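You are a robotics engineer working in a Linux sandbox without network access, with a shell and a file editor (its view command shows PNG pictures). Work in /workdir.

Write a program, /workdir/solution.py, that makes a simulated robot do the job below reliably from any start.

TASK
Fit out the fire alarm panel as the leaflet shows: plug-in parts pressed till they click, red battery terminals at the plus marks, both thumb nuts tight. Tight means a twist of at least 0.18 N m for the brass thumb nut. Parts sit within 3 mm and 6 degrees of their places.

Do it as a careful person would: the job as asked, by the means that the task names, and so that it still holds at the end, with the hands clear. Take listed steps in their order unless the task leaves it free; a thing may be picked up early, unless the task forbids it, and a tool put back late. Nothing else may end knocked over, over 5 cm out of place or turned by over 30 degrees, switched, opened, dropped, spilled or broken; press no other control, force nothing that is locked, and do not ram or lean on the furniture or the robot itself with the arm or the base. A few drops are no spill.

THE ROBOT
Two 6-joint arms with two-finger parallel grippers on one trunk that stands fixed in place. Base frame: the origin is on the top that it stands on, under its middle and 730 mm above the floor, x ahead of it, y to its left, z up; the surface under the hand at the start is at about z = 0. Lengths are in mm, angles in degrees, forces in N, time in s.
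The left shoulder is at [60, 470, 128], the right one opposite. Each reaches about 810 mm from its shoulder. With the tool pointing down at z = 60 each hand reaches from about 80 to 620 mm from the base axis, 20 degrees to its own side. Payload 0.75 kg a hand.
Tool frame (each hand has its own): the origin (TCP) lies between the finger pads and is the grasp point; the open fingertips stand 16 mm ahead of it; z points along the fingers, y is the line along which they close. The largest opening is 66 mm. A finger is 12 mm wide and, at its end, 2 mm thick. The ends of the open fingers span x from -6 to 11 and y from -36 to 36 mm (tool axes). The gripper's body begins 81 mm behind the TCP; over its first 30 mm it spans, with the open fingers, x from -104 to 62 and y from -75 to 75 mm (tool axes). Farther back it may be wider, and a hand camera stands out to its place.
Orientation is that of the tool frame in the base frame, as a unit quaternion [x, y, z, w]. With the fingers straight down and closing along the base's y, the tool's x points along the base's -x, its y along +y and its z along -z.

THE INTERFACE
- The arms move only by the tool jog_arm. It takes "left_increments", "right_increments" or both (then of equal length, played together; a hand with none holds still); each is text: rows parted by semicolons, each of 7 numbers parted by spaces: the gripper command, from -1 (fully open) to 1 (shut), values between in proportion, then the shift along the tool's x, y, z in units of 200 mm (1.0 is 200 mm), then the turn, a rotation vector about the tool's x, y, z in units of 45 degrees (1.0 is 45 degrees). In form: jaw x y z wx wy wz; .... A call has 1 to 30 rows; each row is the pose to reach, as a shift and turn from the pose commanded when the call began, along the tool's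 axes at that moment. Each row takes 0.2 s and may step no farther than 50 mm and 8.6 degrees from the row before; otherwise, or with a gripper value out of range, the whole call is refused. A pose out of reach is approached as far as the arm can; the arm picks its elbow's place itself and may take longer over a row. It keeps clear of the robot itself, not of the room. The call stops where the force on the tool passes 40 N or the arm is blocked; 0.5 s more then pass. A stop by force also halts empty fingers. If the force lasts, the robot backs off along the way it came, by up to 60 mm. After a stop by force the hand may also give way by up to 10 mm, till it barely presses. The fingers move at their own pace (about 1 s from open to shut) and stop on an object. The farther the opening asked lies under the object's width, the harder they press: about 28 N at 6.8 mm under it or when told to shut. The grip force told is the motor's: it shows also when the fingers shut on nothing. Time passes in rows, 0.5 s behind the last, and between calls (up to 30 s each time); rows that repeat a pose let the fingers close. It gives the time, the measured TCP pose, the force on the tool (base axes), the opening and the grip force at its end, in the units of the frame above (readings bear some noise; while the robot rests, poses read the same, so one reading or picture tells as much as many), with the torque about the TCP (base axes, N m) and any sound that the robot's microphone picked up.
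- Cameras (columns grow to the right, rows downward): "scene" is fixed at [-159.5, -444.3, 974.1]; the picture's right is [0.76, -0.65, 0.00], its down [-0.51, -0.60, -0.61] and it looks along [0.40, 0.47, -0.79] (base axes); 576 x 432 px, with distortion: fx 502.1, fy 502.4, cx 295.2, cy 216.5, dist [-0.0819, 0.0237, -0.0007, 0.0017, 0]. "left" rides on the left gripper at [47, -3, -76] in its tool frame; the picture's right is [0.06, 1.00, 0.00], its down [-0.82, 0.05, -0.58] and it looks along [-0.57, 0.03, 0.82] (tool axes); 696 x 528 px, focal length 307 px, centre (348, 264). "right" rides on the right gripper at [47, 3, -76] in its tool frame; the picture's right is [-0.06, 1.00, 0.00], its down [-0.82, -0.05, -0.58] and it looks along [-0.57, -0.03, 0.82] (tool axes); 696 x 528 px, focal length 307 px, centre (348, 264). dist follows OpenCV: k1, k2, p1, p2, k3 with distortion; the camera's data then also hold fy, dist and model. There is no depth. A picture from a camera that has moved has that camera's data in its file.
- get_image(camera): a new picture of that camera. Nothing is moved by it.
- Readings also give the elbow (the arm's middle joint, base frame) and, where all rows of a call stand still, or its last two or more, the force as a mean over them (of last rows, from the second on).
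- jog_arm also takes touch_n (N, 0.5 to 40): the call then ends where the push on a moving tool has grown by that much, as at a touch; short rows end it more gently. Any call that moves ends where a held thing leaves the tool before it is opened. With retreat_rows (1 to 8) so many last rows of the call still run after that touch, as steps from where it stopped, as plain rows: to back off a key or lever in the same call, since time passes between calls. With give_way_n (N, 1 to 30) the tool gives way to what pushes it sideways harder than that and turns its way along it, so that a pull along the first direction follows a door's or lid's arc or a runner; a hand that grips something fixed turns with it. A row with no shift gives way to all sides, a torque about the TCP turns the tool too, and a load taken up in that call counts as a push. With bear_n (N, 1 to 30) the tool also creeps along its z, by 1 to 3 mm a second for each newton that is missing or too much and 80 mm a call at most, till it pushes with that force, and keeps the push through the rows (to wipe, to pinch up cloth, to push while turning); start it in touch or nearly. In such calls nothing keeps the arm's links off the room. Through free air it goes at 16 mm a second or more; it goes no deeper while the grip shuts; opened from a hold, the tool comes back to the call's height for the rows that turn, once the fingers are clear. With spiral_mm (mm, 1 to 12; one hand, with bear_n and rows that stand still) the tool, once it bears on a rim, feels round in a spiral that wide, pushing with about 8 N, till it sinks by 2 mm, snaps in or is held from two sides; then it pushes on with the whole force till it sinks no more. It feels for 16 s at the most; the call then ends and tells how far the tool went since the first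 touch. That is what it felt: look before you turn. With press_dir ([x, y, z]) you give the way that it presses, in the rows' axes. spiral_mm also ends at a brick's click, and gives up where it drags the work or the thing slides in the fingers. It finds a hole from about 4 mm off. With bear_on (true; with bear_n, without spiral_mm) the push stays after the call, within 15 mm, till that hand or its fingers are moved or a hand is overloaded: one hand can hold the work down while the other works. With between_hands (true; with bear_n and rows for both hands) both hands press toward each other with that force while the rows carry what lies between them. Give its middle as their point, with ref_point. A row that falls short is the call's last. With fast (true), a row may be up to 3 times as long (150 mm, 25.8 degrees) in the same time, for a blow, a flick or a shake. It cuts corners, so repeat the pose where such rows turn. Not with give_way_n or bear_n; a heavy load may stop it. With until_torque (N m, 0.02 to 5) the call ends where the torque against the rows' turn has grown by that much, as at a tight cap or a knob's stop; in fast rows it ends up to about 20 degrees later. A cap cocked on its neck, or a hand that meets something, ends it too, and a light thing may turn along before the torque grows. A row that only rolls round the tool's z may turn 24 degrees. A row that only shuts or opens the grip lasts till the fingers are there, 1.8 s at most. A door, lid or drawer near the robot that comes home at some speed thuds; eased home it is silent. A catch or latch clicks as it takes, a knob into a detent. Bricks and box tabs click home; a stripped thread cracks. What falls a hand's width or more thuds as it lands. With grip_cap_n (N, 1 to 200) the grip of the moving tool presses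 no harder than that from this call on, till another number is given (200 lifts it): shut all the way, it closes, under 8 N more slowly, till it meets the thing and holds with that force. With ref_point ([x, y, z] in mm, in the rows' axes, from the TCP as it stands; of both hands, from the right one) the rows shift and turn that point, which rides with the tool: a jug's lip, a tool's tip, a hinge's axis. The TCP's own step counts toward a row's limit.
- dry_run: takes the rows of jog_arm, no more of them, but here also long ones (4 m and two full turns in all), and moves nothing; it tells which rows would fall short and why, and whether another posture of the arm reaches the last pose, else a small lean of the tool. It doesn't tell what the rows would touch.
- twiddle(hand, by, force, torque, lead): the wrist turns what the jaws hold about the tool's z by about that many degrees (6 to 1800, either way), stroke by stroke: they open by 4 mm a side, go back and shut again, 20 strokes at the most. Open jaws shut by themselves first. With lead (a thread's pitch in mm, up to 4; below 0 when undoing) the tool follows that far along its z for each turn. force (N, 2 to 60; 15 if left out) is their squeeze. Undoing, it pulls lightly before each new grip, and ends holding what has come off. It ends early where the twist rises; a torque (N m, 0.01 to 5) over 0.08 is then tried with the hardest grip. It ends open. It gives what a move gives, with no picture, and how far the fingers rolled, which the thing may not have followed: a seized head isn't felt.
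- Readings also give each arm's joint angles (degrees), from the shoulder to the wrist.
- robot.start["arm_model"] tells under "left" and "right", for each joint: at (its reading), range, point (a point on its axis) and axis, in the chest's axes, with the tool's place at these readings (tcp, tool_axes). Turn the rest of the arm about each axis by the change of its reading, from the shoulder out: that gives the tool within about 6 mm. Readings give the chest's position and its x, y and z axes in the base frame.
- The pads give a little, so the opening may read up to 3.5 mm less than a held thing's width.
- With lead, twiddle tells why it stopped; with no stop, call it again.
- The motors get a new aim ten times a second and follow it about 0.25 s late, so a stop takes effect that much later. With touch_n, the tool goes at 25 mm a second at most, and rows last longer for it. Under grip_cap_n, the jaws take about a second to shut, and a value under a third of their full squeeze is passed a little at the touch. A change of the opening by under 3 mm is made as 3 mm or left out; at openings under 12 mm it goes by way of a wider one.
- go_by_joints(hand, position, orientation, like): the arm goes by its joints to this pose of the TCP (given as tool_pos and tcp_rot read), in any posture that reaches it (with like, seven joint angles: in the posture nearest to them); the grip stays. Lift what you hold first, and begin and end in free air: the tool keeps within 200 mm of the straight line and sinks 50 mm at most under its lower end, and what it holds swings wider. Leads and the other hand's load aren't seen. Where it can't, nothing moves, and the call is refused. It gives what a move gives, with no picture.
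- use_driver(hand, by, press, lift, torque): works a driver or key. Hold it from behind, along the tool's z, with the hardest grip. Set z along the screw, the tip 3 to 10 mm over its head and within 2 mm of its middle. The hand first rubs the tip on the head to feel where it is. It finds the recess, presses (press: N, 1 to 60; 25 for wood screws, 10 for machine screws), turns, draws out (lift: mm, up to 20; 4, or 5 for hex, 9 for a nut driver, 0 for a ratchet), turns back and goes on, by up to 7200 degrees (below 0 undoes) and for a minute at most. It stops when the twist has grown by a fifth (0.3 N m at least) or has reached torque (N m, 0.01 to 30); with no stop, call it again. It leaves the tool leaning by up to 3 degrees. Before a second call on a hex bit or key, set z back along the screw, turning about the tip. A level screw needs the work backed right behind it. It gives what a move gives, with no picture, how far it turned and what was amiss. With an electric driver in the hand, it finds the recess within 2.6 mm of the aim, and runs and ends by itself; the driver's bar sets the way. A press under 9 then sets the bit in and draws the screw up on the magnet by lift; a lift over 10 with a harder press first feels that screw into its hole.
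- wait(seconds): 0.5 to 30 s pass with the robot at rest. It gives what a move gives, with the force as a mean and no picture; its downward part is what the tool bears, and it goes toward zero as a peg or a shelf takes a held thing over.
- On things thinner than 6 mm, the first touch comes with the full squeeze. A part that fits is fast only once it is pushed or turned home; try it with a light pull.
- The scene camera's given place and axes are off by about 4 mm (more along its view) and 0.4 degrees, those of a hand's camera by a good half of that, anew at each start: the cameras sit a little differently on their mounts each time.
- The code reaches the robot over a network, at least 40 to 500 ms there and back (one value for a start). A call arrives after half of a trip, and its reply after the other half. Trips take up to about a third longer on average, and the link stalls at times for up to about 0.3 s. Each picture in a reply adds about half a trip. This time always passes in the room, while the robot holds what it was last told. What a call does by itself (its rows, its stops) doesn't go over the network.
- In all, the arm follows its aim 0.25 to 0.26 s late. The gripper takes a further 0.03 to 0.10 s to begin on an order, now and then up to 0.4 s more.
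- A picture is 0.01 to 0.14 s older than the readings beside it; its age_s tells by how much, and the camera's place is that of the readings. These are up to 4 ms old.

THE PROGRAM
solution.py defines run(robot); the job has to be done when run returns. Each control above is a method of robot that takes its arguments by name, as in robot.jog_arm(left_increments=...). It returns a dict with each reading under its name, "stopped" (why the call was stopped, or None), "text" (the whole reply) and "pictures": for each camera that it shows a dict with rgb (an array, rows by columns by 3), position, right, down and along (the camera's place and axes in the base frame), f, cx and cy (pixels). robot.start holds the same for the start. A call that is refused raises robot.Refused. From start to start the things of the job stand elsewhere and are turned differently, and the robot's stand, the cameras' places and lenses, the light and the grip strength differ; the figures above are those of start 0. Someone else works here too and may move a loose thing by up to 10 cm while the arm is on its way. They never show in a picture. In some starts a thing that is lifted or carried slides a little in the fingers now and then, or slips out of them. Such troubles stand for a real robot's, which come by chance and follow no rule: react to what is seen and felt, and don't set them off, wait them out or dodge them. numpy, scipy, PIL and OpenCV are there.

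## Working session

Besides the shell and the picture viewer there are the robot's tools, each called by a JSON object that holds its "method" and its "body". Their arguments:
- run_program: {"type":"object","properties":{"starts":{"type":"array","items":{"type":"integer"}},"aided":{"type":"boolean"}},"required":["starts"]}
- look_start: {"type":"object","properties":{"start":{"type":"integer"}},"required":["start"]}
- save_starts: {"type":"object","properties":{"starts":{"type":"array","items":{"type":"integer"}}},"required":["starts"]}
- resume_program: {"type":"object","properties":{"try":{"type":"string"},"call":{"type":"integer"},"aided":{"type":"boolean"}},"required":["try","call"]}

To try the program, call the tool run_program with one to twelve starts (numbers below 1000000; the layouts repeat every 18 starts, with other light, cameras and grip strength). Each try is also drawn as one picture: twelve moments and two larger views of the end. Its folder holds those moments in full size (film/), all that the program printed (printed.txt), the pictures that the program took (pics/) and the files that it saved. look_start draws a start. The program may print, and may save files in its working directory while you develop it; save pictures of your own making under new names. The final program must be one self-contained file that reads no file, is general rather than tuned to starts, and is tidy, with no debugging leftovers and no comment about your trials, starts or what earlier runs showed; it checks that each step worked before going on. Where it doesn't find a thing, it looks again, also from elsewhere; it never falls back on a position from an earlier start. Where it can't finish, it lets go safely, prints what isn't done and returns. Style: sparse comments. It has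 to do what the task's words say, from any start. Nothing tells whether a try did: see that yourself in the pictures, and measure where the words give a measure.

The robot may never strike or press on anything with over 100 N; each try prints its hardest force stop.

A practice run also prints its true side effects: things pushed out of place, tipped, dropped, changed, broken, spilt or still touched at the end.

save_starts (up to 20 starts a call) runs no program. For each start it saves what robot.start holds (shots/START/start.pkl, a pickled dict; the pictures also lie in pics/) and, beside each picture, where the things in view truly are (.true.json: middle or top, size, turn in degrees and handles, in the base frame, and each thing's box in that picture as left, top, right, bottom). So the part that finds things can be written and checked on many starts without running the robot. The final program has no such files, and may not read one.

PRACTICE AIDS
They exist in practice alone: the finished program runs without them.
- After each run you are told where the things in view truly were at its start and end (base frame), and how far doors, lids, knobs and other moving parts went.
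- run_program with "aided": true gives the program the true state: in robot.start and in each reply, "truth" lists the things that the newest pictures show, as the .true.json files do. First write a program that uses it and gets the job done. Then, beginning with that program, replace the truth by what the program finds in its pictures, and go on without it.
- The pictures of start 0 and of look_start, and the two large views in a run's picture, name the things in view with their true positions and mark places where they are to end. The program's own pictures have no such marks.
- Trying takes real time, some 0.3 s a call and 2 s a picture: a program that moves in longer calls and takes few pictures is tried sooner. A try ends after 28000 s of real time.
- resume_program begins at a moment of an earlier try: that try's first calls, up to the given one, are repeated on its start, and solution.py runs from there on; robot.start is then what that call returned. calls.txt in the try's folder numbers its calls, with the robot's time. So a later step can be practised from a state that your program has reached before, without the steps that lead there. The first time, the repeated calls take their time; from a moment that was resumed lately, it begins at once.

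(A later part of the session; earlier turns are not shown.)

```bash
cd /workdir; cat src/40_world.py src/50_plan.py
```

```text
# ---------------------------------------------------------------- what stands where

WORK_AREA = np.array([[-440, -456], [340, 560]])
LEAFLET_WIDTH, LEAFLET_HEIGHT, LEAFLET_LEAN = 420, 297, 30


def block(x0, x1, y0, y1, top):
    return shift((x0 + x1) / 2, (y0 + y1) / 2), np.array([(x1 - x0) / 2, (y1 - y0) / 2, top]), 0


def post(place, radius, top):
    return shift(*place[:2]), np.array([radius, radius, top]), radius


def solid_of(box, colour=BLACK):
    T, half, rounding = box
    outline = circle(0, 0, 2 * half[0], 10) if rounding else rectangle(0, 0, *2 * half[:2])
    return prism(outline, -half[2] * (T[2, 3] > 0), half[2], colour).moved(T)


def corners_of(box, scale=1.0):
    return carry(box[0], np.array(list(itertools.product((-1, 1), repeat=3))) * box[1] * scale)


class Space:
    """Obstacles: boxes, each a pose, three half lengths and the radius of its edges along z."""

    def __init__(self, boxes):
        poses, self.halves, self.radii = map(np.array, zip(*boxes))
        self.axes, self.places = poses[:, :3, :3], poses[:, None, :3, 3]

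    def distances(self, points, chosen=slice(None)):
        over = np.abs((points - self.places[chosen]) @ self.axes[chosen]) - self.halves[chosen, None]
        radii = self.radii[chosen, None]
        flat = np.hypot(np.maximum(over[..., 0] + radii, 0), np.maximum(over[..., 1] + radii, 0)) - radii
        return np.hypot(np.maximum(flat, 0), np.maximum(over[..., 2], 0))

    def clearance(self, points):
        """Each point's distance from the nearest obstacle, at least where that is under 60 mm."""
        middle = points.mean(0, keepdims=True)
        near = self.distances(middle)[:, 0] < np.linalg.norm(points - middle, axis=1).max() + 60
        return self.distances(points, near).min(0, initial=200)


def find_leaflet(views):
    """The pose of the leaflet's foot, from its pale outline in several views."""
    t, lean = np.linspace(0.04, 0.96, 14), np.radians(LEAFLET_LEAN)
    slope, across = np.array([np.sin(lean), 0, np.cos(lean)]), np.array([0, 1.0, 0])
    outline = np.r_[np.outer(t - 0.5, across) * LEAFLET_WIDTH,
                    np.vstack([np.outer(t, slope) * LEAFLET_HEIGHT + side * across * LEAFLET_WIDTH / 2 for side in (-1, 1)])]
    inward = np.repeat([slope, across, -across], len(t), 0)
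    pictures = [cv2.GaussianBlur(view.image @ np.float32([2.3, 0.3, -1.6]), (0, 0), 1.5) for view in views]
    for view, picture in zip(views, pictures):
        picture[~view.free | view.covered([solid_of(block(-100, 100, -165, 165, RIM_TOP))], 2)] = np.nan
    best = np.array([148.0, 0.0, 0.0])
    for spans, steps, width in (((48, 120, 12), (6, 8, 3), 6), ((8, 10, 3), (2, 2, 0.75), 3)):
        tries = best + np.array(list(itertools.product(*(np.arange(-a, a + 0.1, b) for a, b in zip(spans, steps)))))
        tries = tries[tries[:, 0] - 165 * np.abs(np.radians(tries[:, 2])) > 92]
        poses = np.array([shift(x, y) @ turn('z', yaw) for x, y, yaw in tries])
        inner, outer = ((outline + side * width * inward) @ poses[:, :3, :3].transpose(0, 2, 1) + poses[:, None, :3, 3]
                        for side in (1, -1))
        scores = 0
        for view, picture in zip(views, pictures):
            step = view.sample(view.project(inner), picture) - view.sample(view.project(outer), picture)
            scores += np.nansum(np.clip(step[..., 0], -30, 30) * view.shows(inner), 1)
        best = tries[scores.argmax()]
    log('leaflet', best, scores.max())  # DBG
    return shift(*best[:2]) @ turn('z', best[2])


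class World:
    def __init__(self, arms, leaflet):
        self.arms, self.things = arms, []
        self.panel = panel_solids()
        face = leaflet @ turn('y', LEAFLET_LEAN) @ shift(30, 0, LEAFLET_HEIGHT / 2)
        self.leaflet = face, np.array([31, LEAFLET_WIDTH / 2 + 2, LEAFLET_HEIGHT / 2]), 0
        behind = leaflet @ shift(160), np.array([90, LEAFLET_WIDTH / 2, 110]), 0
        self.stands = [post(arms[0].base[:3, 3], radius, top) for radius, top in ((52, 50), (40, 900))]
        for arm in arms:
            self.stands += [post(carry(arm.base, arm.shoulder), radius, top) for radius, top in ((104, 22), (72, 200))]
        (_, y0), (x1, y1) = WORK_AREA
        beyond = [block(x1, 900, -900, 900, 900), block(-900, x1, y1 + 30, 900, 130),
                  block(-170, x1, -900, y0, 88), block(125, x1, -900, y0 - 10, 300)]
        tray = [block(-100, 100, -165, 165, BLOCK_TOP), block(-74, -42, 63, 141, BLOCK_TOP + SOCKET_DEPTH)]
        tray += [block(x - 2, x + 2, -165, 165, RIM_TOP) for x in (-98.5, 98.5)]
        tray += [block(-100, 100, y - 2, y + 2, RIM_TOP) for y in (-163.5, 163.5)]
        self.studs = [post((0, y), 3, STUD_TOP) for y in STUDS]
        self.fixed = [self.leaflet, behind, *self.stands, *beyond, *tray, *self.studs]
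        lugs = [block(-13, 13, y - 12, y + 12, 2) for y in (-174, 174)]
        self.backdrop = [solid_of(box, (175, 170, 160)) for box in (self.leaflet, behind, *lugs)]
        self.backdrop += map(solid_of, self.stands)

    def loose(self, kind=None):
        return [thing for thing in self.things if not thing.fitted and kind in (None, thing.kind)]

    def missing(self):
        return [kind for kind in KINDS if sum(thing.kind is kind for thing in self.things) < kind.count]

    def solids(self, but=None):
        return self.panel + self.backdrop + [s for thing in self.things if thing is not but for s in thing.solids()]

    def space(self, arm, but=None):
        other = self.arms[1 - self.arms.index(arm)]
        idle = other.rest_pose() @ shift(-25, 0, -100), np.array([95, 80, 120]), 0
        return Space([*self.fixed, idle, *(thing.box() for thing in self.things if thing is not but)])

    def ground(self, view):
        """The pixels that should show the bare table."""
        pixels = np.stack(np.meshgrid(np.arange(0, view.width, 4), np.arange(0, view.height, 4)), -1)
        places = view.at_height(pixels + 1.5, 10)[..., :2]
        inside = ((places > WORK_AREA[0]) & (places < WORK_AREA[1])).all(-1).astype(np.uint8)
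        inside = cv2.resize(inside, (view.width, view.height), interpolation=cv2.INTER_NEAREST) > 0
        return inside & view.free & ~view.covered(self.solids(), 3)

    def take_in(self, view, but=None):
        """Follows the known loose parts in a view, and adds those that are new."""
        for thing in sorted(self.loose(), key=lambda thing: size(thing.centre - view.eye)):
            distance, solids = size(thing.centre - view.eye), self.solids(thing)
            if thing is but or distance > 380 or view.shows(corners_of(thing.box(), 0.8)).mean() < 0.6:
                continue
            seen = locate(view, thing.kind, [thing.pose], 9, solids)
            if seen:
                thing.misses = 0
                if seen.quality / distance > 0.8 * thing.quality / thing.distance or size(seen.centre - thing.centre) > 8:
                    thing.lay(seen.pose)
                    thing.quality, thing.distance = seen.quality, distance
            elif view.sees(corners_of(thing.box()), solids).all():
                log('   missed', thing.kind.name, thing.centre, np.array(DBG['last'][:4]))  # DBG
                thing.misses += 1
                if thing.misses > 1:
                    self.things.remove(thing)
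        ground, solids = self.ground(view), self.solids()
        if not ground.any():
            return
        found = [search(view, kind, place, solids) for kind in KINDS for place in blobs(view, kind, ground)]
        for thing in sorted(filter(None, found), key=lambda thing: -thing.quality):
            self.add(thing.lay(thing.pose))

    def add(self, thing):
        """Takes a find as real unless something better known stands in its place."""
        def overlaps(a, b):
            return Space([b]).clearance(np.r_[corners_of(a, 0.5), [a[0][:3, 3]]]).min() == 0

        rivals = [other for other in self.things if overlaps(thing.box(), other.box()) or overlaps(other.box(), thing.box())]
        if thing.quality > 0.4 and all(not other.fitted and other.quality < 0.85 * thing.quality for other in rivals) \
                and not any(overlaps(thing.box(), box) for box in (self.leaflet, *self.stands)):
            log('   new', thing.kind.name, thing.centre, thing.up, '%.2f' % thing.quality, [o.kind.name for o in rivals])  # DBG
            self.things = [other for other in self.things if other not in rivals] + [thing]


# ---------------------------------------------------------------- choosing grips and ways

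WIDEST = 54
Plan = collections.namedtuple('Plan', 'cost arm grip width opening goal final')


def hand_outline(gap):
    """Points on the hand, in its own frame, and the room that each one needs."""
    sections, points = np.array(FINGER[::-1], float).T, []
    for z in (16, 12, 7, 1, -6, -14, -23, -33, -43, -52, -66):
        x0, x1, y0, y1 = (np.interp(z, sections[0], column) for column in sections[1:])
        points += [(x, side * (gap / 2 + y), z) for x in np.linspace(x0, x1, 4) for y in (y0, y1) for side in (-1, 1)]
    points += itertools.product((-38, -4, 30), np.linspace(-75, 75, 7), (-81, -100))
    camera = (54, -70), (42, -76), (62, -82), (55, -110), (-60, -84), (-83, -88), (-106, -92), (-118, -115), (-70, -130)
    points += [(x, y, z) for x, z in camera for y in (-25, 0, 25)]
    points += [(x, y, z) for x, y in circle(0, 0, 80, 8) for z in (-135, -175, -215)]
    points = np.array(points, float)
    return points, 1.5 + 0.06 * (TIP[2] - points[:, 2])


class Sweep:
    """The room round an arm with its fingers at some gap, and perhaps with a load."""

    def __init__(self, arm, space, gap, load=None, extra=0.0, care=1.0):
        self.arm, self.space = arm, space
        self.points, self.needs = hand_outline(gap)
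        if load is not None:
            counts = np.ceil(load[1] / 6).astype(int) + 1
            grid = carry(load[0], list(itertools.product(*map(np.linspace, -load[1], load[1], counts))))
            self.points, self.needs = np.r_[self.points, grid], np.r_[self.needs, np.full(len(grid), 3.0)]
        self.needs = care * self.needs + extra

    def room(self, q):
        """The least ratio of room to need; under 1 is too tight."""
        T = self.arm.tool(q)
        points = carry(T, self.points)
        forearm = np.linspace(carry(T, (0, 0, -HAND)), (self.arm.base @ self.arm.elbow(q))[:3, 3], 7)[:-2]
        return min((np.minimum(self.space.clearance(points), points[:, 2]) / self.needs).min(),
                   self.space.clearance(forearm).min() / 45)

    def cost(self, T):
        """How awkward it is to work at this tool pose, to back off from it and to lift; None where it can't be done."""
        arm = self.arm
        margin, room = arm.margin(T), 9.0
        if margin < 0 or min(arm.margin(arm.reachable(P)) for P in (T @ shift(z=-BACK_OFF), shift(z=LIFT) @ T)) < 0:
            return None
        for share in (0, 0.3, 0.6, 1):
            room = min(room, self.room(arm.aim(arm.reachable(T @ shift(z=-share * BACK_OFF)))))
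            if room < 1:
                return None
        return max(0, 1 - margin / 14) + max(0, 1 - (room - 1) / 0.8)

    def raised(self, T, height):
        T = self.arm.reachable(shift(z=max(height - T[2, 3], 0)) @ T)
        return np.clip(self.arm.aim(T), JOINT_LOW, JOINT_HIGH)

    def crossings(self, start, goal):
        """Stations between two poses: direct ways from the lowest up, then ever wider detours."""
        heights, dice = (0, 70, 90, 110, 135, 160, 200, 250, 310), np.random.default_rng(0)
        for height in heights:
            yield [self.raised(start, height), self.raised(goal, height)]
        for spread in np.linspace(40, 130, 250):
            a, b = (self.raised(T, dice.choice(heights[:7])) for T in (start, goal))
            shares = np.sort(dice.uniform(-0.3, 1.3, dice.integers(1, 3)).clip(0, 1))
            stations = [shift(*dice.normal(0, spread, 2)) @ self.arm.tool(a + (b - a) * share) for share in shares]
            yield [a, *(self.raised(T, dice.choice(heights[1:7])) for T in stations), b]

    def tightest(self, stations, ends, enough):
        """The least room along a way, against what can be asked so near its ends; gives up below `enough`."""
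        least = 1.0
        for q in (q for a, b in zip(stations, stations[1:]) for q in self.arm.between(a, b, 18)):
            asked = min(1, *(room + size(self.arm.tool(q)[:2, 3] - place) / 100 for place, room in ends))
            least = min(least, (max(self.room(q), 0) + 0.05) / (asked + 0.05))
            if least <= enough:
                break
        return least

    def way(self, goal):
        """Joint vectors that lead up, across and down to the goal, no higher than need be."""
        arm, start, end = self.arm, self.arm.tool(), self.raised(goal, 0)
        ends = [(arm.tool(q)[:2, 3], 0.85 * max(self.room(q), 0)) for q in (arm.q, end)]
        best, across = 0.5, None
        for count, stations in enumerate(self.crossings(start, goal)):
            room = self.tightest([arm.q, *stations, end], ends, best)
            if room > best:
                best, across = room, stations
                DBG['way'] = (count, round(room, 2))  # DBG
            if best >= (1 if count < 60 else 0.85):
                break
        if not across:
            raise Trouble('there is no clear way for the %s arm' % arm.side)
        log('   way', *DBG['way'])  # DBG
        path = arm.between(arm.q, across[0], 18) + [q for a, b in zip(across, across[1:]) for q in arm.between(a, b, 29)]
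        return path + across[-1:] + arm.between(across[-1], end, 14)


def next_up(kind, up):
    """The side to turn upward next, by a quarter turn about an axis that the fingers can span."""
    if up[2] == 0 and abs(np.cross(up, UPRIGHT) @ kind.extent) <= WIDEST:
        return UPRIGHT
    return (0, 1, 0) if up[2] and kind.extent[0] <= WIDEST else (1, 0, 0)


def grip_at(tip, across, direction, on_axis=False):
    axes = np.array([np.cross(across, direction), across, direction]).T
    return pose(axes, tip - axes @ (TIP * [not on_axis, 1, 1]))


def turning_grips(kind, up, new_up):
    """Grips that slant so far that the hand clears the table before and after a quarter turn."""
    up, new_up = np.array(up), np.array(new_up)
    across = np.cross(up, new_up)
    for tilt, cost in ((38, 0), (35, 0.3), (41, 0.3), (32, 0.8)):
        direction = -up * np.cos(np.radians(tilt)) - new_up * np.sin(np.radians(tilt))
        tip = kind.centre + [0, 0, kind.foot / 2] + 5 * direction
        for axis, least in ((up, 2.6 + 5.1 * np.sin(np.radians(tilt))), (new_up, 7.0)):
            tip = tip + axis * max(0, least - (tip - kind.centre) @ axis - abs(kind.extent @ axis) / 2)
        yield cost, grip_at(tip, across, direction), abs(kind.extent @ across)


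def level_grips(kind, up):
    """Grips from above."""
    up = np.array(up)
    height = abs(kind.extent @ up)
    for across in np.r_[np.eye(3), -np.eye(3)]:
        width, along = abs(kind.extent @ across), np.cross(across, up)
        if across @ up or width > WIDEST or kind.round and across[0] and up[2]:
            continue
        length = abs(kind.extent @ along)
        slides = (0, 12, -12, 20, -20, 27, -27) if length > 90 else (0,)
        for lean, slide, share in itertools.product((0, 10, -10, 20, -20, 30, -30), slides, (1, 0.65)):
            direction = -up * np.cos(np.radians(lean)) + along * np.sin(np.radians(lean))
            depth = min(max(0.6 * height, 12), 20, height - 2.6 - 5.1 * abs(direction @ along) - 1.3 * kind.foot * up[2]) * share
            tip = kind.centre + up * (height / 2 - depth) + along * slide + (direction @ along) * along * depth / 2
            if up[2] == 0 and across[2] == 0:
                tip[2] += kind.foot / 2
            cost = (lean / 15) ** 2 + abs(slide) / 15 + 2 * (1 - share) + 0.4 * (width > length) + (across[2] != 0)
            if depth > 5 and (share == 1 or depth > 7.5):
                yield cost, grip_at(tip, across, direction, kind is NUT), width


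class Planner:
    """Finds the next move of a part: into its place, or to a spot on the table from where that gets easier."""

    def __init__(self, world, thing, seat, avoid=(), care=1.0):
        self.world, self.thing, self.kind, self.avoid, self.care = world, thing, thing.kind, avoid, care
        self.spaces = {arm: world.space(arm, thing) for arm in world.arms}
        self.sweeps, self.reserved = {}, []
        self.endings = self.ways_in(self.kind.alike(seat))

    def cost(self, arm, gap, T):
        if (arm, gap) not in self.sweeps:
            self.sweeps[arm, gap] = Sweep(arm, self.spaces[arm], gap, care=self.care)
        return self.sweeps[arm, gap].cost(T)

    def ways_in(self, seats):
        plans = []
        for cost, grip, width in sorted(level_grips(self.kind, UPRIGHT), key=lambda option: option[0]):
            if plans and cost > min(plans)[0] + 1.5 or self.kind is NUT and grip[2, 2] > -0.999:
                continue
            for arm, seat in itertools.product(self.world.arms, seats):
                more = self.cost(arm, width + 5, seat @ grip)
                if more is not None:
                    facing = 0.002 * abs(arm.sign * arm.aim(seat @ grip)[5] + 140 * (self.kind is NUT)) + 1e-6 * len(plans)
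                    plans.append(Plan(cost + more + facing, arm, grip, width, None, seat, True))
        return [plan for plan in sorted(plans) if plan.cost < min(plans).cost + 2][:16]

    def picks(self, T, plans):
        """Those plans that can start with the part at this pose, with the cost of that added."""
        spins = range(0, 360, 30) if self.kind.round and abs(T[2, 2]) > 0.9 else (0,)
        for plan, spin in itertools.product(plans, spins):
            grip = turn('z', spin) @ plan.grip
            for slack, penalty in ((14, 0), (8, 0.6)):
                opening = min(plan.width + slack, 66)
                more = self.cost(plan.arm, opening, T @ grip)
                if more is not None:
                    more += penalty + 0.001 * abs(plan.arm.aim(T @ grip)[5])
                    more += 3 * sum(arm is plan.arm and size(P[:3] - (T @ grip)[:3]) < 6 and size(P[:3, :3] - (T @ grip)[:3, :3]) < 0.3
                                    for arm, P in self.avoid)
                    goal = None if plan.goal is None else plan.goal @ turn('z', -spin)
                    yield plan._replace(cost=plan.cost + more, grip=grip, opening=opening, goal=goal)
                    break

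    def starts(self, grips):
        return [Plan(cost + 0.5 * (arm is not self.endings[0].arm), arm, grip, width, None, None, False)
                for cost, grip, width in grips for arm in self.world.arms]

    def onward(self, T):
        """The cost of the next pick if the part stood like this, or None."""
        up = Thing(self.kind, T).up
        plans = self.endings[:6] if up == UPRIGHT else self.starts(list(turning_grips(self.kind, up, next_up(self.kind, up)))[:1])
        plan = next(self.picks(T, plans), None)
        return plan and plan.cost - (self.endings[0].cost if up == UPRIGHT else 0)

    def spots(self):
        """Free places on the table, the handiest first."""
        (x0, y0), (_, y1) = WORK_AREA
        grid = np.array(list(itertools.product(np.arange(x0 + 120, 140, 25.0), np.arange(y0 + 70, y1 - 90, 25.0), [5.0])))
        grid = np.r_[[[*self.thing.centre[:2], 5]], grid]
        free = Space([*self.world.fixed, *self.reserved, block(-100, 100, -186, 186, 10),
                      *(thing.box() for thing in self.world.things if thing is not self.thing)]).distances(grid).min(0)
        free -= max(size(self.kind.extent[:2]), size(self.kind.extent[::2]) * (self.thing.up != UPRIGHT)) / 2
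        costs = (np.linalg.norm(grid - self.thing.centre, axis=1) / 250 + np.maximum(0, 45 - free) / 25
                 + np.linalg.norm(grid - self.endings[0].goal[:3, 3], axis=1) / 500)
        return [(costs[i], grid[i]) for i in np.argsort(costs) if free[i] > 14]

    def move(self, grips, new_up):
        picks = sorted(self.picks(self.thing.pose, self.starts(grips)), key=lambda plan: plan.cost)
        picks = [plan for arm in self.world.arms for plan in [plan for plan in picks if plan.arm is arm][:3]]
        best = Plan(np.inf, *[None] * 6)
        for cost, spot in self.spots() if picks else ():
            if cost + min(plan.cost for plan in picks) > best.cost - 0.5:
                break
            for yaw in range(0, 360, 20):
                goal = shift(*spot[:2]) @ turn('z', yaw) @ self.kind.resting(new_up)
                onward = self.onward(goal) if any(plan.arm.margin(goal @ plan.grip) > 0 for plan in picks) else None
                for plan in picks if onward is not None else ():
                    swing = size(plan.arm.aim(goal @ plan.grip) - plan.arm.aim(self.thing.pose @ plan.grip))
                    total = cost + plan.cost + onward + swing / 500
                    more = self.cost(plan.arm, plan.opening, goal @ plan.grip) if total < best.cost else None
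                    if more is not None and total + more < best.cost:
                        best = plan._replace(cost=total + more, goal=goal)
        return best if best.arm else None

    def clear_away(self, place):
        """A move that takes the part well away from that place."""
        self.reserved = [post(place, 80, 10)]
        return self.move(list(level_grips(self.kind, self.thing.up)), self.thing.up) if self.endings else None

    def plan(self):
        kind, up = self.kind, self.thing.up
        if not self.endings:
            return None
        if up == UPRIGHT:
            plan = min(self.picks(self.thing.pose, self.endings), key=lambda plan: plan.cost, default=None)
            good = plan and plan.cost < self.endings[0].cost + 2.8
        else:
            plan = self.move(list(turning_grips(kind, up, next_up(kind, up))), next_up(kind, up))
            good = plan and plan.cost < 5.5
        return plan if good else self.move(list(level_grips(kind, up)), up) or plan
```

```bash
cd /workdir; cat dev/t_inhand.py dev/sheet.py dev/replay.py dev/main_lab.py dev/build.sh; ls runs | tail -15; ls runs/017_start1820
```

```text
import sys,re; sys.path.insert(0,'/workdir/dev')
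from replay import *
rows=[]
for r in sorted(glob.glob('/workdir/runs/%s*'%sys.argv[1])):
    L=open(r+'/log.txt').read().split('\n'); kind=None
    for i,l in enumerate(L):
        if ' PLAN ' in l: kind=' '.join(l.split(' cost')[0].split()[2:-1]); final='True' in l
        if 'in hand' in l:
            t=l.split('in hand')[1]; idx,sure=t.split()[:2]; o=nums(t[t.index('['):t.index(']')])
            nxt=[x for x in L[i+1:i+30] if re.search('AGAIN|PLAN|in hand|TROUBLE',x)][:1]
            rows.append((r[-4:],int(idx),kind,final,float(sure),o,'AGAIN' if nxt and 'AGAIN' in nxt[0] else ''))
O=np.array([r[5] for r in rows]); print(len(rows),'abs percentiles 50/90/97',*[np.percentile(np.abs(O),p,0) for p in (50,90,97)],sep='\n')
for r in rows:
    if size(r[5][:3]*[1,1,.7])>2.6 or abs(r[5][3:]).max()>4 or r[4]<0.45 and 'cover' not in r[2] or r[6]: print(*r)
# sheet.py run:idx ... in-hand crops with overlays (magenta fit, cyan guess)
import sys; sys.path.insert(0,'/workdir/dev')
from show import *
ims=[]; C={}
for a in sys.argv[1:]:
    r,i=a.split(':'); D=C.setdefault(r,None) or load_run('*'+r if '_' not in r else r); C[r]=D
    p=D['pics'][int(i)]; v=vw(p); (x0,y0,x1,y1),k=(268,90,428,320),1.75
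    im=cv2.resize(np.clip(255*(np.clip(v.image[y0:y1,x0:x1,::-1],0,255)/255)**0.7,0,255).astype(np.uint8),None,fx=k,fy=k,interpolation=cv2.INTER_CUBIC)
    if 'held' in p:
        m=Model(KINDS[p['held'][0]].solids); dots(im,v,m,v.tool@p['guess'],(255,255,0),k,np.array([x0,y0])); dots(im,v,m,v.tool@p['held'][1],(255,0,255),k,np.array([x0,y0]))
    im=np.ascontiguousarray(im[::-1,::-1]); cv2.putText(im,a[-8:],(4,16),0,.55,(0,255,255),1); ims.append(im)
c=min(5,len(ims))
while len(ims)%c: ims.append(ims[0]*0)
cv2.imwrite('/tmp/m.png',np.vstack([np.hstack(ims[i:i+c]) for i in range(0,len(ims),c)]))
# rebuilds bench + world from a run's log up to a time
import sys,re; sys.path.insert(0,'/workdir/dev')
from show import *
def nums(t): return np.array(re.findall(r'-?\d+\.?\d*(?:e-?\d+)?',t),float)
def rebuild(run,upto):
    r=glob.glob(f'/workdir/runs/{run}*')[0]; s=int(r.split('start')[1]); txt=open(r+'/log.txt').read(); D=load_run(run)
    rb=type('R',(),{})(); rb.start=pickle.load(open(f'/workdir/shots/{s%18}/start.pkl','rb')); j=S.Job(rb)
    j.calibration.values=nums(re.search(r'calibration \[(.*?)\]',txt,re.S).group(1)); j.calibration.publish()
    x,y,a=nums(re.search(r'leaflet \[(.*?)\]',txt).group(1)); j.world=w=World(j.arms,shift(x,y)@turn('z',a))
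    for a in j.arms: a.q=a.aim(a.rest_pose()); a.anchor()
    snaps=[n for n in D.get('snaps',[]) if n['time']<=upto]
    if snaps:
        n=snaps[-1]
        for k,T,f in n['things']: t=Thing(KINDS[k],T); t.fitted=f; w.things.append(t)
        for a,q in zip(j.arms,n['q']): a.q=q; a.anchor()
    return j,w,D


whole = run
def run(robot):
    DBG['file']=open('log.txt','w'); DBG['limit']=LIMIT
    try:
        import traceback
        SEATS[:]=SEATS[FIRST:]
        whole(robot)
    except BaseException: log(traceback.format_exc()); print(traceback.format_exc()[-300:])
    finally:
        print('time %.0f'%DBG['time'])
        DBG.pop('file').close(); DBG['file']=None; DBG.pop('last',None); pickle.dump(DBG,open('dbg.pkl','wb'))
FIRST,LIMIT=0,3300
#!/bin/bash
# build.sh main.py  -> solution.py with debug lines
cat /workdir/src/*.py $1 > /workdir/solution.py; python3 -m py_compile /workdir/solution.py
015_start1809
015_start1814
016_start1800
017_start1818
017_start1819
017_start1820
017_start1821
017_start1822
017_start1823
017_start1824
017_start1825
017_start1826
017_start1827
017_start1828
017_start1829
calls.txt
dbg.pkl
film
film.png
log.txt
pics
printed.txt
solution.py
```

```bash
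cd /workdir; grep -h "in hand" runs/017_start1824/log.txt | awk '{print}' | head -80
```

```text
174/56    in hand 21 0.81 [ 0.38  0.22  0.34 -0.08 -2.3   0.07] 0.94
200/69    in hand 23 0.74 [-0.02  0.18 -0.63  0.05 -0.69  0.01] 0.96
225/81    in hand 25 0.71 [ 0.39  0.14 -0.31  0.23  0.36  0.03] 0.83
281/100    in hand 27 0.80 [-0.62  0.26  0.76 -0.08  0.59  0.07] 0.90
318/114    in hand 29 0.80 [-0.54  0.13  0.13  0.08  0.41 -0.22] 0.94
349/128    in hand 31 0.75 [-0.2   0.13 -0.1   0.33  0.03 -0.54] 0.88
387/146    in hand 33 0.76 [-0.7   0.2   1.    0.02  0.32 -0.07] 0.95
413/158    in hand 35 0.73 [ 0.    0.18  0.12  0.13 -0.02 -0.15] 0.86
455/178    in hand 37 0.77 [-0.27  0.18 -0.04 -0.06 -0.23 -0.01] 0.92
482/190    in hand 39 0.77 [-0.26  0.12  0.53  0.13  0.04  0.25] 0.86
536/218    in hand 43 0.83 [ 0.11 -0.13  1.21 -0.09 -0.43 -0.1 ] 0.89
567/231    in hand 45 0.94 [ 0.03  0.24  0.2  -0.09 -0.45  0.13] 0.96
593/243    in hand 47 0.69 [ 0.13 -0.19  1.57  0.09  2.59 -0.06] 0.81
627/260    in hand 49 0.97 [ 0.35  0.21 -1.14  0.03 -0.72 -0.03] 0.98
653/272    in hand 51 0.50 [ 0.24 -0.11 -0.36  0.01 -0.52 -0.06] 0.89
700/291    in hand 53 0.93 [ 0.17  0.21 -0.38 -0.    1.47 -0.05] 0.98
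725/303    in hand 55 0.55 [-0.85  0.79  1.56  0.    0.29  0.01] 0.79
765/322    in hand 57 0.95 [-0.15  0.49  0.89 -0.17 -0.    0.48] 0.98
790/334    in hand 59 0.77 [ 0.25  0.24 -1.34  0.1   1.15 -0.12] 0.95
815/346    in hand 61 0.82 [ 0.03  0.33  0.77 -0.34  1.88  0.02] 0.87
853/364    in hand 63 0.93 [ 0.39  0.41  0.89 -0.1   1.92  0.23] 0.94
877/376    in hand 65 0.86 [-0.16  0.01  1.98 -0.02  0.31  0.02] 0.97
932/396    in hand 67 0.97 [ 0.08  0.19  0.48  0.05  0.92 -0.05] 0.97
962/408    in hand 69 0.76 [ 0.59  0.1   1.18 -0.2   0.59 -0.08] 0.98
996/426    in hand 71 0.96 [ 0.22 -0.06  0.5   0.06 -0.04 -0.01] 0.99
1026/439    in hand 73 0.99 [-0.1   0.3   0.84 -0.23  0.9   0.16] 1.00
1054/451    in hand 75 0.78 [ 0.13  0.25 -1.74 -0.44  0.31  0.27] 0.86
1103/470    in hand 77 0.90 [-0.04  0.24  0.56 -0.19 -0.15  0.17] 0.95
1132/483    in hand 79 0.95 [ 0.23  0.23 -0.39  0.22  0.63  0.07] 0.97
1162/495    in hand 81 0.79 [ 0.34  0.02 -2.32  0.2   0.58  0.07] 0.87
1189/503    in hand 82 0.76 [ 0.34 -0.23 -1.69  0.35  0.03  0.15] 0.86
1216/511    in hand 83 0.78 [-0.06 -0.04  0.38  0.03  0.05  0.08] 0.87
1243/519    in hand 84 0.74 [-0.   -0.04  0.17  0.01  0.07 -0.04] 0.86
1276/530    in hand 85 0.81 [-1.12  0.4   4.2  -0.46 -0.74 -0.27] 0.89
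1306/543    in hand 87 0.65 [-0.47  0.43  1.28  0.17  0.5   0.04] 0.87
1355/566    in hand 90 0.94 [ 0.22  0.18 -0.32 -0.25  1.11 -0.18] 0.97
1380/578    in hand 92 0.80 [-0.08  0.34 -0.3  -0.23 -0.22 -0.16] 0.92
1414/597    in hand 94 0.86 [-0.28  0.29  0.23 -0.02 -0.21  0.24] 0.96
1443/610    in hand 96 0.94 [ 0.29  0.28 -0.1  -0.27  1.3   0.02] 0.97
1469/623    in hand 98 0.78 [ 0.13  0.39  0.15 -0.46  0.76 -0.15] 0.94
1512/643    in hand 100 0.81 [ 0.13  0.02  0.72  0.01 -0.23  0.54] 0.81
1548/658    in hand 102 0.90 [ 0.1   0.2   0.13 -0.13 -0.43  0.03] 0.95
1577/666    in hand 103 0.93 [-0.1  -0.17 -0.27  0.28 -0.42  0.03] 0.96
1646/687    in hand 105 0.88 [ 0.09  0.23  0.   -0.18  0.04 -0.27] 0.98
1658/694    in hand 106 0.88 [-0.12  0.27 -0.06 -0.32 -0.22  0.1 ] 0.98
1688/706    in hand 108 0.83 [-0.09  0.03  0.43  0.16 -0.1  -0.48] 0.90
1701/713    in hand 109 0.77 [ 0.01  0.15 -0.01 -0.25 -0.01  0.12] 0.95
1728/724    in hand 111 0.98 [ 0.08 -0.   -0.23  0.01  0.12  0.29] 0.99
1746/732    in hand 112 0.72 [ 0.38  0.1  -0.38  0.07  0.76 -0.04] 0.81
1772/742    in hand 114 0.75 [-0.3   0.1   0.73 -0.11 -0.11  0.  ] 0.97
1820/757    in hand 116 0.75 [-0.53  0.18  0.32 -0.08  0.02 -0.01] 0.96
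1845/770    in hand 118 0.74 [-0.58  0.25  0.02 -0.17 -0.49  0.09] 0.93
1926/807    in hand 119 0.70 [-0.31  0.23  0.67  0.09  0.65  0.03] 0.84
1950/817    in hand 121 0.74 [-0.19  0.29  0.63 -0.2  -0.06 -0.04] 0.91
2059/867    in hand 122 0.75 [-0.34  0.23  1.56  0.29  0.01 -0.07] 0.94
```

```bash
cd /workdir; export OMP_NUM_THREADS=1 OPENBLAS_NUM_THREADS=1; python3 dev/t_inhand.py 017 | cut -c1-150
```

```text
548
abs percentiles 50/90/97
[0.29 0.19 0.52 0.11 0.66 0.11]
[0.95 0.47 1.81 0.31 2.05 0.37]
[1.71 0.7  3.33 0.44 3.39 0.59]
1818 41 orange fuse True 0.55 [-0.02  0.21 -2.34 -0.02 -1.02  0.09] AGAIN
1819 77 yellow zone module False 0.9 [ 1.66  0.21  4.12  0.1  -0.42 -0.15] 
1819 81 red zone module False 0.77 [ 0.02  0.18  4.7   0.05  1.02 -0.31] 
1820 42 purple fuse True 0.57 [ 6.05 -0.    6.85  0.02  8.23  0.01] AGAIN
1820 43 purple fuse True 0.42 [ 6.33 -0.86  3.68 -0.08 -3.85  0.04] AGAIN
1820 44 purple fuse True 0.5 [ 3.35 -0.35  9.71  0.13 -8.66 -0.1 ] AGAIN
1820 45 purple fuse True 0.62 [  0.13   0.44  14.13   0.07 -12.73   0.4 ] AGAIN
1820 46 purple fuse True 0.06 [-4.85 -0.2   0.38  0.11 -3.26 -0.12] 
1820 49 purple fuse False 0.92 [-2.95  0.47  2.96 -0.01 -4.56  0.05] 
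1820 92 battery True 0.9 [-3.05  0.29  0.46 -0.27 -4.58 -0.11] 
1821 45 orange fuse True 0.63 [ 0.52  0.07 -2.49 -0.25  0.63 -0.01] AGAIN
1821 75 green zone module True 0.7 [ 0.31  0.05 -1.54 -0.02  0.47  0.26] AGAIN
1821 76 green zone module True 0.82 [ 0.04 -0.01 -0.64 -0.03 -0.14  0.14] AGAIN
1822 46 purple fuse True 0.63 [ 1.01  0.03 -5.56 -0.04 -0.48  0.01] AGAIN
1822 47 purple fuse True 0.62 [-1.79 -0.21  6.52  0.07 -0.05 -0.17] 
1822 53 relay False 0.75 [ 0.08  0.16  4.51 -0.02 -1.57  0.11] 
1822 67 blue zone module True 0.77 [-0.2   0.25  3.88 -0.07  0.67 -0.16] 
1823 75 green zone module True 0.68 [ 0.46 -0.33 -2.42  0.37  0.48  0.59] AGAIN
1823 76 green zone module True 0.7 [ 0.    0.06  0.19 -0.13  0.07  0.1 ] AGAIN
1823 108 thumb nut True 0.6 [-0.28  0.68  3.82 -0.16  1.16  0.01] 
1824 81 green zone module True 0.79 [ 0.34  0.02 -2.32  0.2   0.58  0.07] AGAIN
1824 82 green zone module True 0.76 [ 0.34 -0.23 -1.69  0.35  0.03  0.15] AGAIN
1824 83 green zone module True 0.78 [-0.06 -0.04  0.38  0.03  0.05  0.08] AGAIN
1824 84 green zone module True 0.74 [-0.   -0.04  0.17  0.01  0.07 -0.04] AGAIN
1824 85 green zone module True 0.81 [-1.12  0.4   4.2  -0.46 -0.74 -0.27] 
1824 102 fuse cover True 0.9 [ 0.1   0.2   0.13 -0.13 -0.43  0.03] AGAIN
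1825 37 brown fuse False 0.8 [ 2.71  0.2   3.12  0.01  3.28 -0.21] 
1826 63 brown fuse True 0.72 [ 1.78 -0.33 -0.15  0.38  5.67 -0.11] 
1826 76 purple fuse True 0.71 [ 1.97 -0.28 -2.58 -0.01  2.05  0.  ] 
1826 78 buzzer False 0.79 [-0.16  0.03  5.02 -0.03 -1.2   0.14] 
1828 26 terminal plug True 0.64 [-0.38  0.25  0.34  0.19  0.06  0.08] AGAIN
1828 51 purple fuse True 0.77 [ 0.11  0.2  -0.9   0.04 -1.78 -0.21] AGAIN
1828 52 purple fuse True 0.73 [ 0.32 -0.11 -1.14  0.11 -0.28 -0.03] AGAIN
1828 55 buzzer False 0.8 [2.47 0.58 2.14 0.08 1.89 0.05] 
1828 108 thumb nut True 0.68 [-0.45  0.09 -0.04  0.   -0.44  0.02] AGAIN
1828 109 thumb nut True 0.63 [-1.02  0.1  -0.01  0.1  -4.81  0.06] AGAIN
1828 110 thumb nut True 0.6 [ 1.01 -0.24 -1.09  0.04  4.17 -0.02] 
```

```bash
cd /workdir; export OMP_NUM_THREADS=1 OPENBLAS_NUM_THREADS=1; python3 dev/sheet.py 1824:79 1824:81 1824:82 1824:85 1824:87 1820:42 1820:43 1824:75 1824:65 1824:69; cat dev/show.py
```

```text
# show.py run idx... : pictures with in-hand overlay (magenta fit, cyan guess)
import sys; sys.path.insert(0,'/workdir/dev')
from data import *
import solution as S, cv2
from solution import *
def load_run(r):
    r=(glob.glob(f'/workdir/runs/{r}') or glob.glob(f'/workdir/runs/{r}*'))[0]; D=pickle.load(open(r+'/dbg.pkl','rb'))
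    files=sorted((f for f in glob.glob(r+'/pics/*.png') if not os.path.basename(f).startswith('000')),key=lambda f:int(os.path.basename(f).split('_')[0]))
    for p,f in zip(D['pics'],files[len(files)-len(D['pics']):] if len(files)>len(D['pics']) else files): p['file']=f
    return D
def vw(p,key='camera'):
    v=S.View({'rgb':cv2.imread(p['file'])[...,::-1],**p['pic']},p.get(key,p['camera']),p['mount'],p['gap']); v.balance(p['tint']); return v
def dots(im,v,model,T,col,k,o):
    pts=model.marks(v,T,3)[0]
    for q in (v.project(carry(T,pts))-o+.5)*k-.5: cv2.circle(im,tuple(np.round(q).astype(int)),0,col,-1)
if __name__=='__main__':
    a=sys.argv[1:]; full='f' in a; a=[x for x in a if x!='f']
    D=load_run(a[0]); ims=[]
    for i in map(int,a[1:]):
        p=D['pics'][i]; v=vw(p); (x0,y0,x1,y1),k=((0,0,696,528),.72) if full else ((218,70,478,330),1.45)
        im=cv2.resize(np.clip(255*(np.clip(v.image[y0:y1,x0:x1,::-1],0,255)/255)**0.75,0,255).astype(np.uint8),None,fx=k,fy=k,interpolation=cv2.INTER_CUBIC)
        if 'held' in p:
            m=Model(KINDS[p['held'][0]].solids); dots(im,v,m,v.tool@p['guess'],(255,255,0),k,np.array([x0,y0])); dots(im,v,m,v.tool@p['held'][1],(255,0,255),k,np.array([x0,y0]))
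        im=np.ascontiguousarray(im[::-1,::-1]); cv2.putText(im,str(i),(4,16),0,.55,(0,255,255),1); ims.append(im)
    c=min(3 if full else 4,len(ims))
    while len(ims)%c: ims.append(ims[0]*0)
    cv2.imwrite('/tmp/m.png',np.vstack([np.hstack(ims[i:i+c]) for i in range(0,len(ims),c)]))
```

View /tmp/m.png

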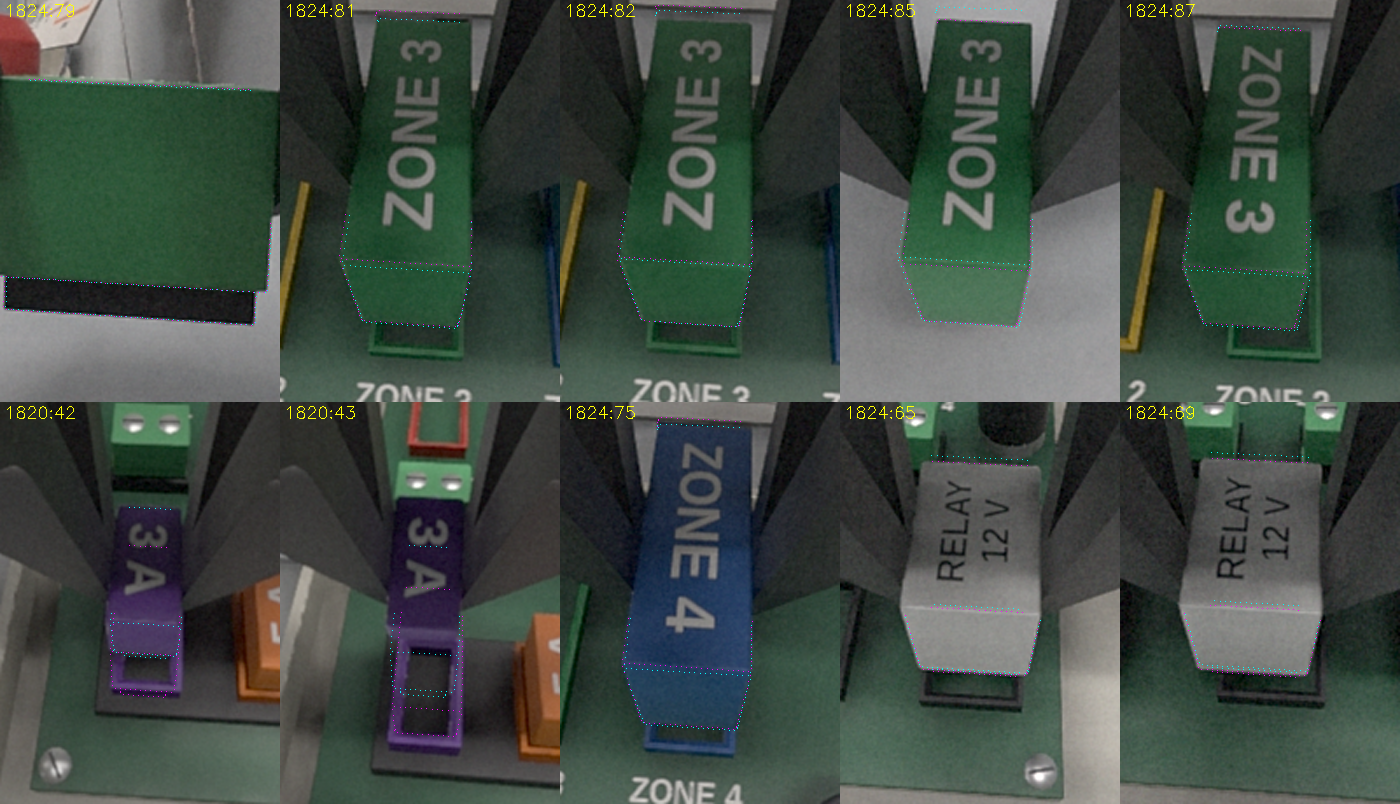

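```bash
cd /workdir; for r in runs/017*; do grep -A2 "TEXT.*spiral\|TEXT.*first touch" $r/log.txt | grep -v "^--" | cut -c1-230 | sed "s/^/${r: -4} /" ; done | grep -v "  press 1[159]" | sed 's/  */ /g' | head -75
```

```text
1818 354/155 TEXT ['the left tool went since the first touch: [1.6, 2.3, -3.9]']
1818 354/155 SPIRAL [ 0.25 0.4 2.13 -0.51 -0.18 -1.01] [-1.4 -0.5 8.3] 
1818 505/232 TEXT ['the left tool went since the first touch: [-0.3, 0.1, 0.0]']
1818 505/232 SPIRAL [-0.72 -0.37 4.09 0.29 0.03 -0.46] [0.6 1.8 3.5] 
1818 505/232 AGAIN orange fuse
1818 530/240 TEXT ['the left tool went since the first touch: [0.1, -0.1, 0.1]']
1818 530/240 SPIRAL [-0.19 -0.97 2.45 0.23 -0.05 -0.42] [ 2. -0.5 5.2] 
1818 838/392 TEXT ['the left tool went since the first touch: [-1.5, 2.2, -3.4]']
1818 838/392 SPIRAL [-0.21 0.48 0.83 -1.37 -0.33 0.9 ] [ 7.99 -14.61 3.5 ] 
1818 1068/498 TEXT ['the left tool went since the first touch: [-0.5, 0.5, -2.2]']
1818 1068/498 SPIRAL [-0.46 -0.2 0.76 -0.08 0.66 -0.42] [-0.2 1.1 4.4] 
1818 1147/533 TEXT ['the left tool went since the first touch: [0.4, 0.9, -2.9]', 'stopped in row 3 (left hand): it sank and bears again, or is held from two sides; the commanded pose is now the measured one']
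1818 1147/533 SPIRAL [ 0.27 -0.92 0.84 -1.54 0.37 0.23] [-1.3 2.6 4.4] 
1819 192/63 TEXT ['the left tool went since the first touch: [-0.4, 1.4, -2.6]']
1819 192/63 SPIRAL [-0.3 0.24 1.83 -0.86 0.26 -1.76] [-0.82 -8.21 3.3 ] 
1819 430/161 TEXT ['the left tool went since the first touch: [0.1, 0.0, 0.0]']
1819 430/161 SPIRAL [ 0.35 0.13 1.74 -0.18 0.37 0.37] [-0.72 1.69 7.6 ] 
1819 603/237 TEXT ['the left tool went since the first touch: [-0.8, 0.4, -2.5]']
1819 603/237 SPIRAL [-0.82 0.37 1.58 0.19 0.39 0.67] [0.79 0.81 9.2 ] 
1819 788/313 TEXT ['the right tool went since the first touch: [0.6, -0.3, -3.2]']
1819 788/313 SPIRAL [-0.59 0.49 0.63 -0.25 -0.49 -1.02] [-1.53 -7.41 0.4 ] 
1819 1068/438 TEXT ['the left tool went since the first touch: [-1.3, 1.5, -3.5]']
1819 1068/438 SPIRAL [-1.13 1.16 1.34 0.12 0.99 0.28] [ 0.5 -0.5 -0.6] 
1819 1179/478 TEXT ['the left tool went since the first touch: [-0.9, 2.5, -2.4]']
1819 1179/478 SPIRAL [-0.97 1.18 1.74 -1.73 -0.1 0.08] [-2.86 -4.83 5.7 ] 
1819 1405/584 TEXT ['the left tool went since the first touch: [0.3, 2.1, -2.8]']
1819 1405/584 SPIRAL [ 0.46 0.26 1.1 -1.1 -0.37 0.82] [-2.04 4.08 6.3 ] 
1819 1565/657 TEXT ['the right tool went since the first touch: [-0.6, 2.3, -3.6]', 'stopped in row 3 (right hand): it sank and bears again, or is held from two sides; the commanded pose is now the measured one']
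1819 1565/657 SPIRAL [-0.51 -0.16 5.05 -0.62 0.78 0.08] [0.88 1.91 3.7 ] 
1819 1571/659 STROKE 294.1 0.82 0.043 [-1.18 0.19 0.14] 25.0 [-4.34 -6.04 1.1 ] None
1820 244/84 TEXT ['the left tool went since the first touch: [-0.1, 0.2, -2.5]', 'stopped in row 3 (left hand): it sank and bears again, or is held from two sides; the commanded pose is now the measured one']
1820 244/84 SPIRAL [ 0.4 0.25 2.07 0.23 0.62 -0.88] [-0.5 -1.3 4.2] 
1820 334/118 TEXT ['the left tool went since the first touch: [-1.1, -1.9, -4.5]']
1820 334/118 SPIRAL [-0.5 -0.68 0.52 -0.94 -0.27 0.11] [ 4.51 -7.69 6.9 ] 
1820 1375/581 TEXT ['the left tool went since the first touch: [0.0, 0.0, -2.3]']
1820 1375/581 SPIRAL [ 0.17 -0.31 0.88 0.06 0.41 0.11] [ 1. -1.7 11. ] 
1820 1465/614 TEXT ['the left tool went since the first touch: [-0.6, 1.4, -1.4]', 'stopped in row 3 (left hand): it sank and bears again, or is held from two sides; the commanded pose is now the measured one']
1820 1465/614 SPIRAL [-0.39 0.47 2.01 -0.71 1.09 -0.23] [-2. 2.5 -0.4] 
1820 1524/634 TEXT ['the left tool went since the first touch: [-1.4, 0.8, -3.6]']
1820 1524/634 SPIRAL [-0.15 0.67 0.28 -0.17 -0.45 0.22] [ 0.8 -2.1 1.3] 
1820 1582/653 TEXT ['the right tool went since the first touch: [-0.8, -1.8, -10.7]', 'stopped in row 3 (right hand): it sank and bears again, or is held from two sides; the commanded pose is now the measured one']
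1820 1582/653 SPIRAL [-4.04 -0.14 2.5 1.17 5.65 -0.93] [1.7 1.2 2.5] 
1820 1583/654 press 7 [-4.19 -0.25 2.35 0.98 5.51 -0.86] [-4.89 -3.11 2.6 ] 
1820 1668/691 TEXT ['the right tool went since the first touch: [0.4, 2.1, -19.4]', 'stopped in row 3 (right hand): it sank and bears again, or is held from two sides; the commanded pose is now the measured one']
1820 1668/691 SPIRAL [ 1.18 0.9 0.32 0.2 -0.04 0.34] [1.2 0.8 2.7] 
1820 1669/692 press 7 [ 1.47 1.18 0.38 0.16 -0.3 0.31] [-0.4 -0. 4.6] 
1821 195/68 TEXT ['the left tool went since the first touch: [-1.6, 2.9, -4.2]']
1821 195/68 SPIRAL [-0.88 1.81 -0.92 -0.88 -0.24 -1.26] [-3.09 -1.52 0.3 ] 
1821 366/146 TEXT ['the left tool went since the first touch: [-0.8, 0.5, -3.1]']
1821 366/146 SPIRAL [-0.27 -0.3 2.02 0.58 0.26 0.53] [0.1 0.7 9.5] 
1821 441/178 TEXT ['the left tool went since the first touch: [0.0, -0.2, 0.0]']
1821 441/178 SPIRAL [ 0.26 -0.47 1.88 0.02 0.33 -0.17] [-2.61 1.18 7.9 ] 
1821 621/264 TEXT ['the left tool went since the first touch: [0.1, -0.1, 0.0]']
1821 621/264 SPIRAL [-0.99 -0.44 3.81 -0.12 0.17 0.07] [-3.42 3.98 7.8 ] 
1821 621/264 AGAIN orange fuse
1821 647/272 TEXT ['the left tool went since the first touch: [0.2, 0.1, 0.1]']
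1821 647/272 SPIRAL [-0.2 -0.69 1.48 0.4 0.27 0.34] [-1.21 0.89 2.2 ] 
1821 791/338 TEXT ['the right tool went since the first touch: [-1.6, -1.9, -4.4]', 'stopped in row 3 (right hand): it sank and bears again, or is held from two sides; the commanded pose is now the measured one']
1821 791/338 SPIRAL [-0.11 0.88 0.26 -0.51 0.91 -0.39] [-1.78 -3.91 -0.8 ] 
1821 1124/490 TEXT ['the left tool went since the first touch: [-1.0, 0.7, 0.0]']
1821 1124/490 SPIRAL [-1.15 0.08 3.85 -0.29 -0.18 0.05] [-1.01 1.09 5.4 ] 
1821 1124/490 AGAIN green zone module
1821 1150/498 TEXT ['the left tool went since the first touch: [-0.7, 1.0, 0.0]']
1821 1150/498 SPIRAL [-0.62 0.2 4.34 -0.56 0.07 -0.19] [ 5.55 -7.77 4.9 ] 
1821 1150/498 AGAIN green zone module
1821 1177/506 TEXT ['the left tool went since the first touch: [-0.4, 0.1, 0.0]']
1821 1177/506 SPIRAL [-0.73 -0.1 3.2 0.41 -0.02 0.75] [ 6.12 -3.86 3.9 ] 
1821 1424/617 TEXT ['the left tool went since the first touch: [-1.1, 0.4, -3.1]']
1821 1424/617 SPIRAL [-0.62 -0.64 0.89 0.07 -0.01 0.13] [ 1.99 1.51 10.9 ] 
1821 1529/667 TEXT ['the left tool went since the first touch: [-1.2, -0.7, -3.5]']
1821 1529/667 SPIRAL [-0.15 -0.07 0.97 1.24 0.38 0.37] [ 1.31 -1.39 6.2 ] 
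1821 1794/761 TEXT ['the right tool went since the first touch: [-0.1, -3.3, -19.4]', 'stopped in row 3 (right hand): it sank and bears again, or is held from two sides; the commanded pose is now the measured one']
1821 1794/761 SPIRAL [ 0.34 -1.4 1.51 0.18 -0.24 0.21] [0.79 1.5 5. ] 
1821 1795/762 press 7 [ 0.15 -1.19 1.54 0.16 -0.32 0.33] [0.1 0.7 4. ] 
1822 562/240 TEXT ['the left tool went since the first touch: [0.0, 0.0, 0.0]']
```

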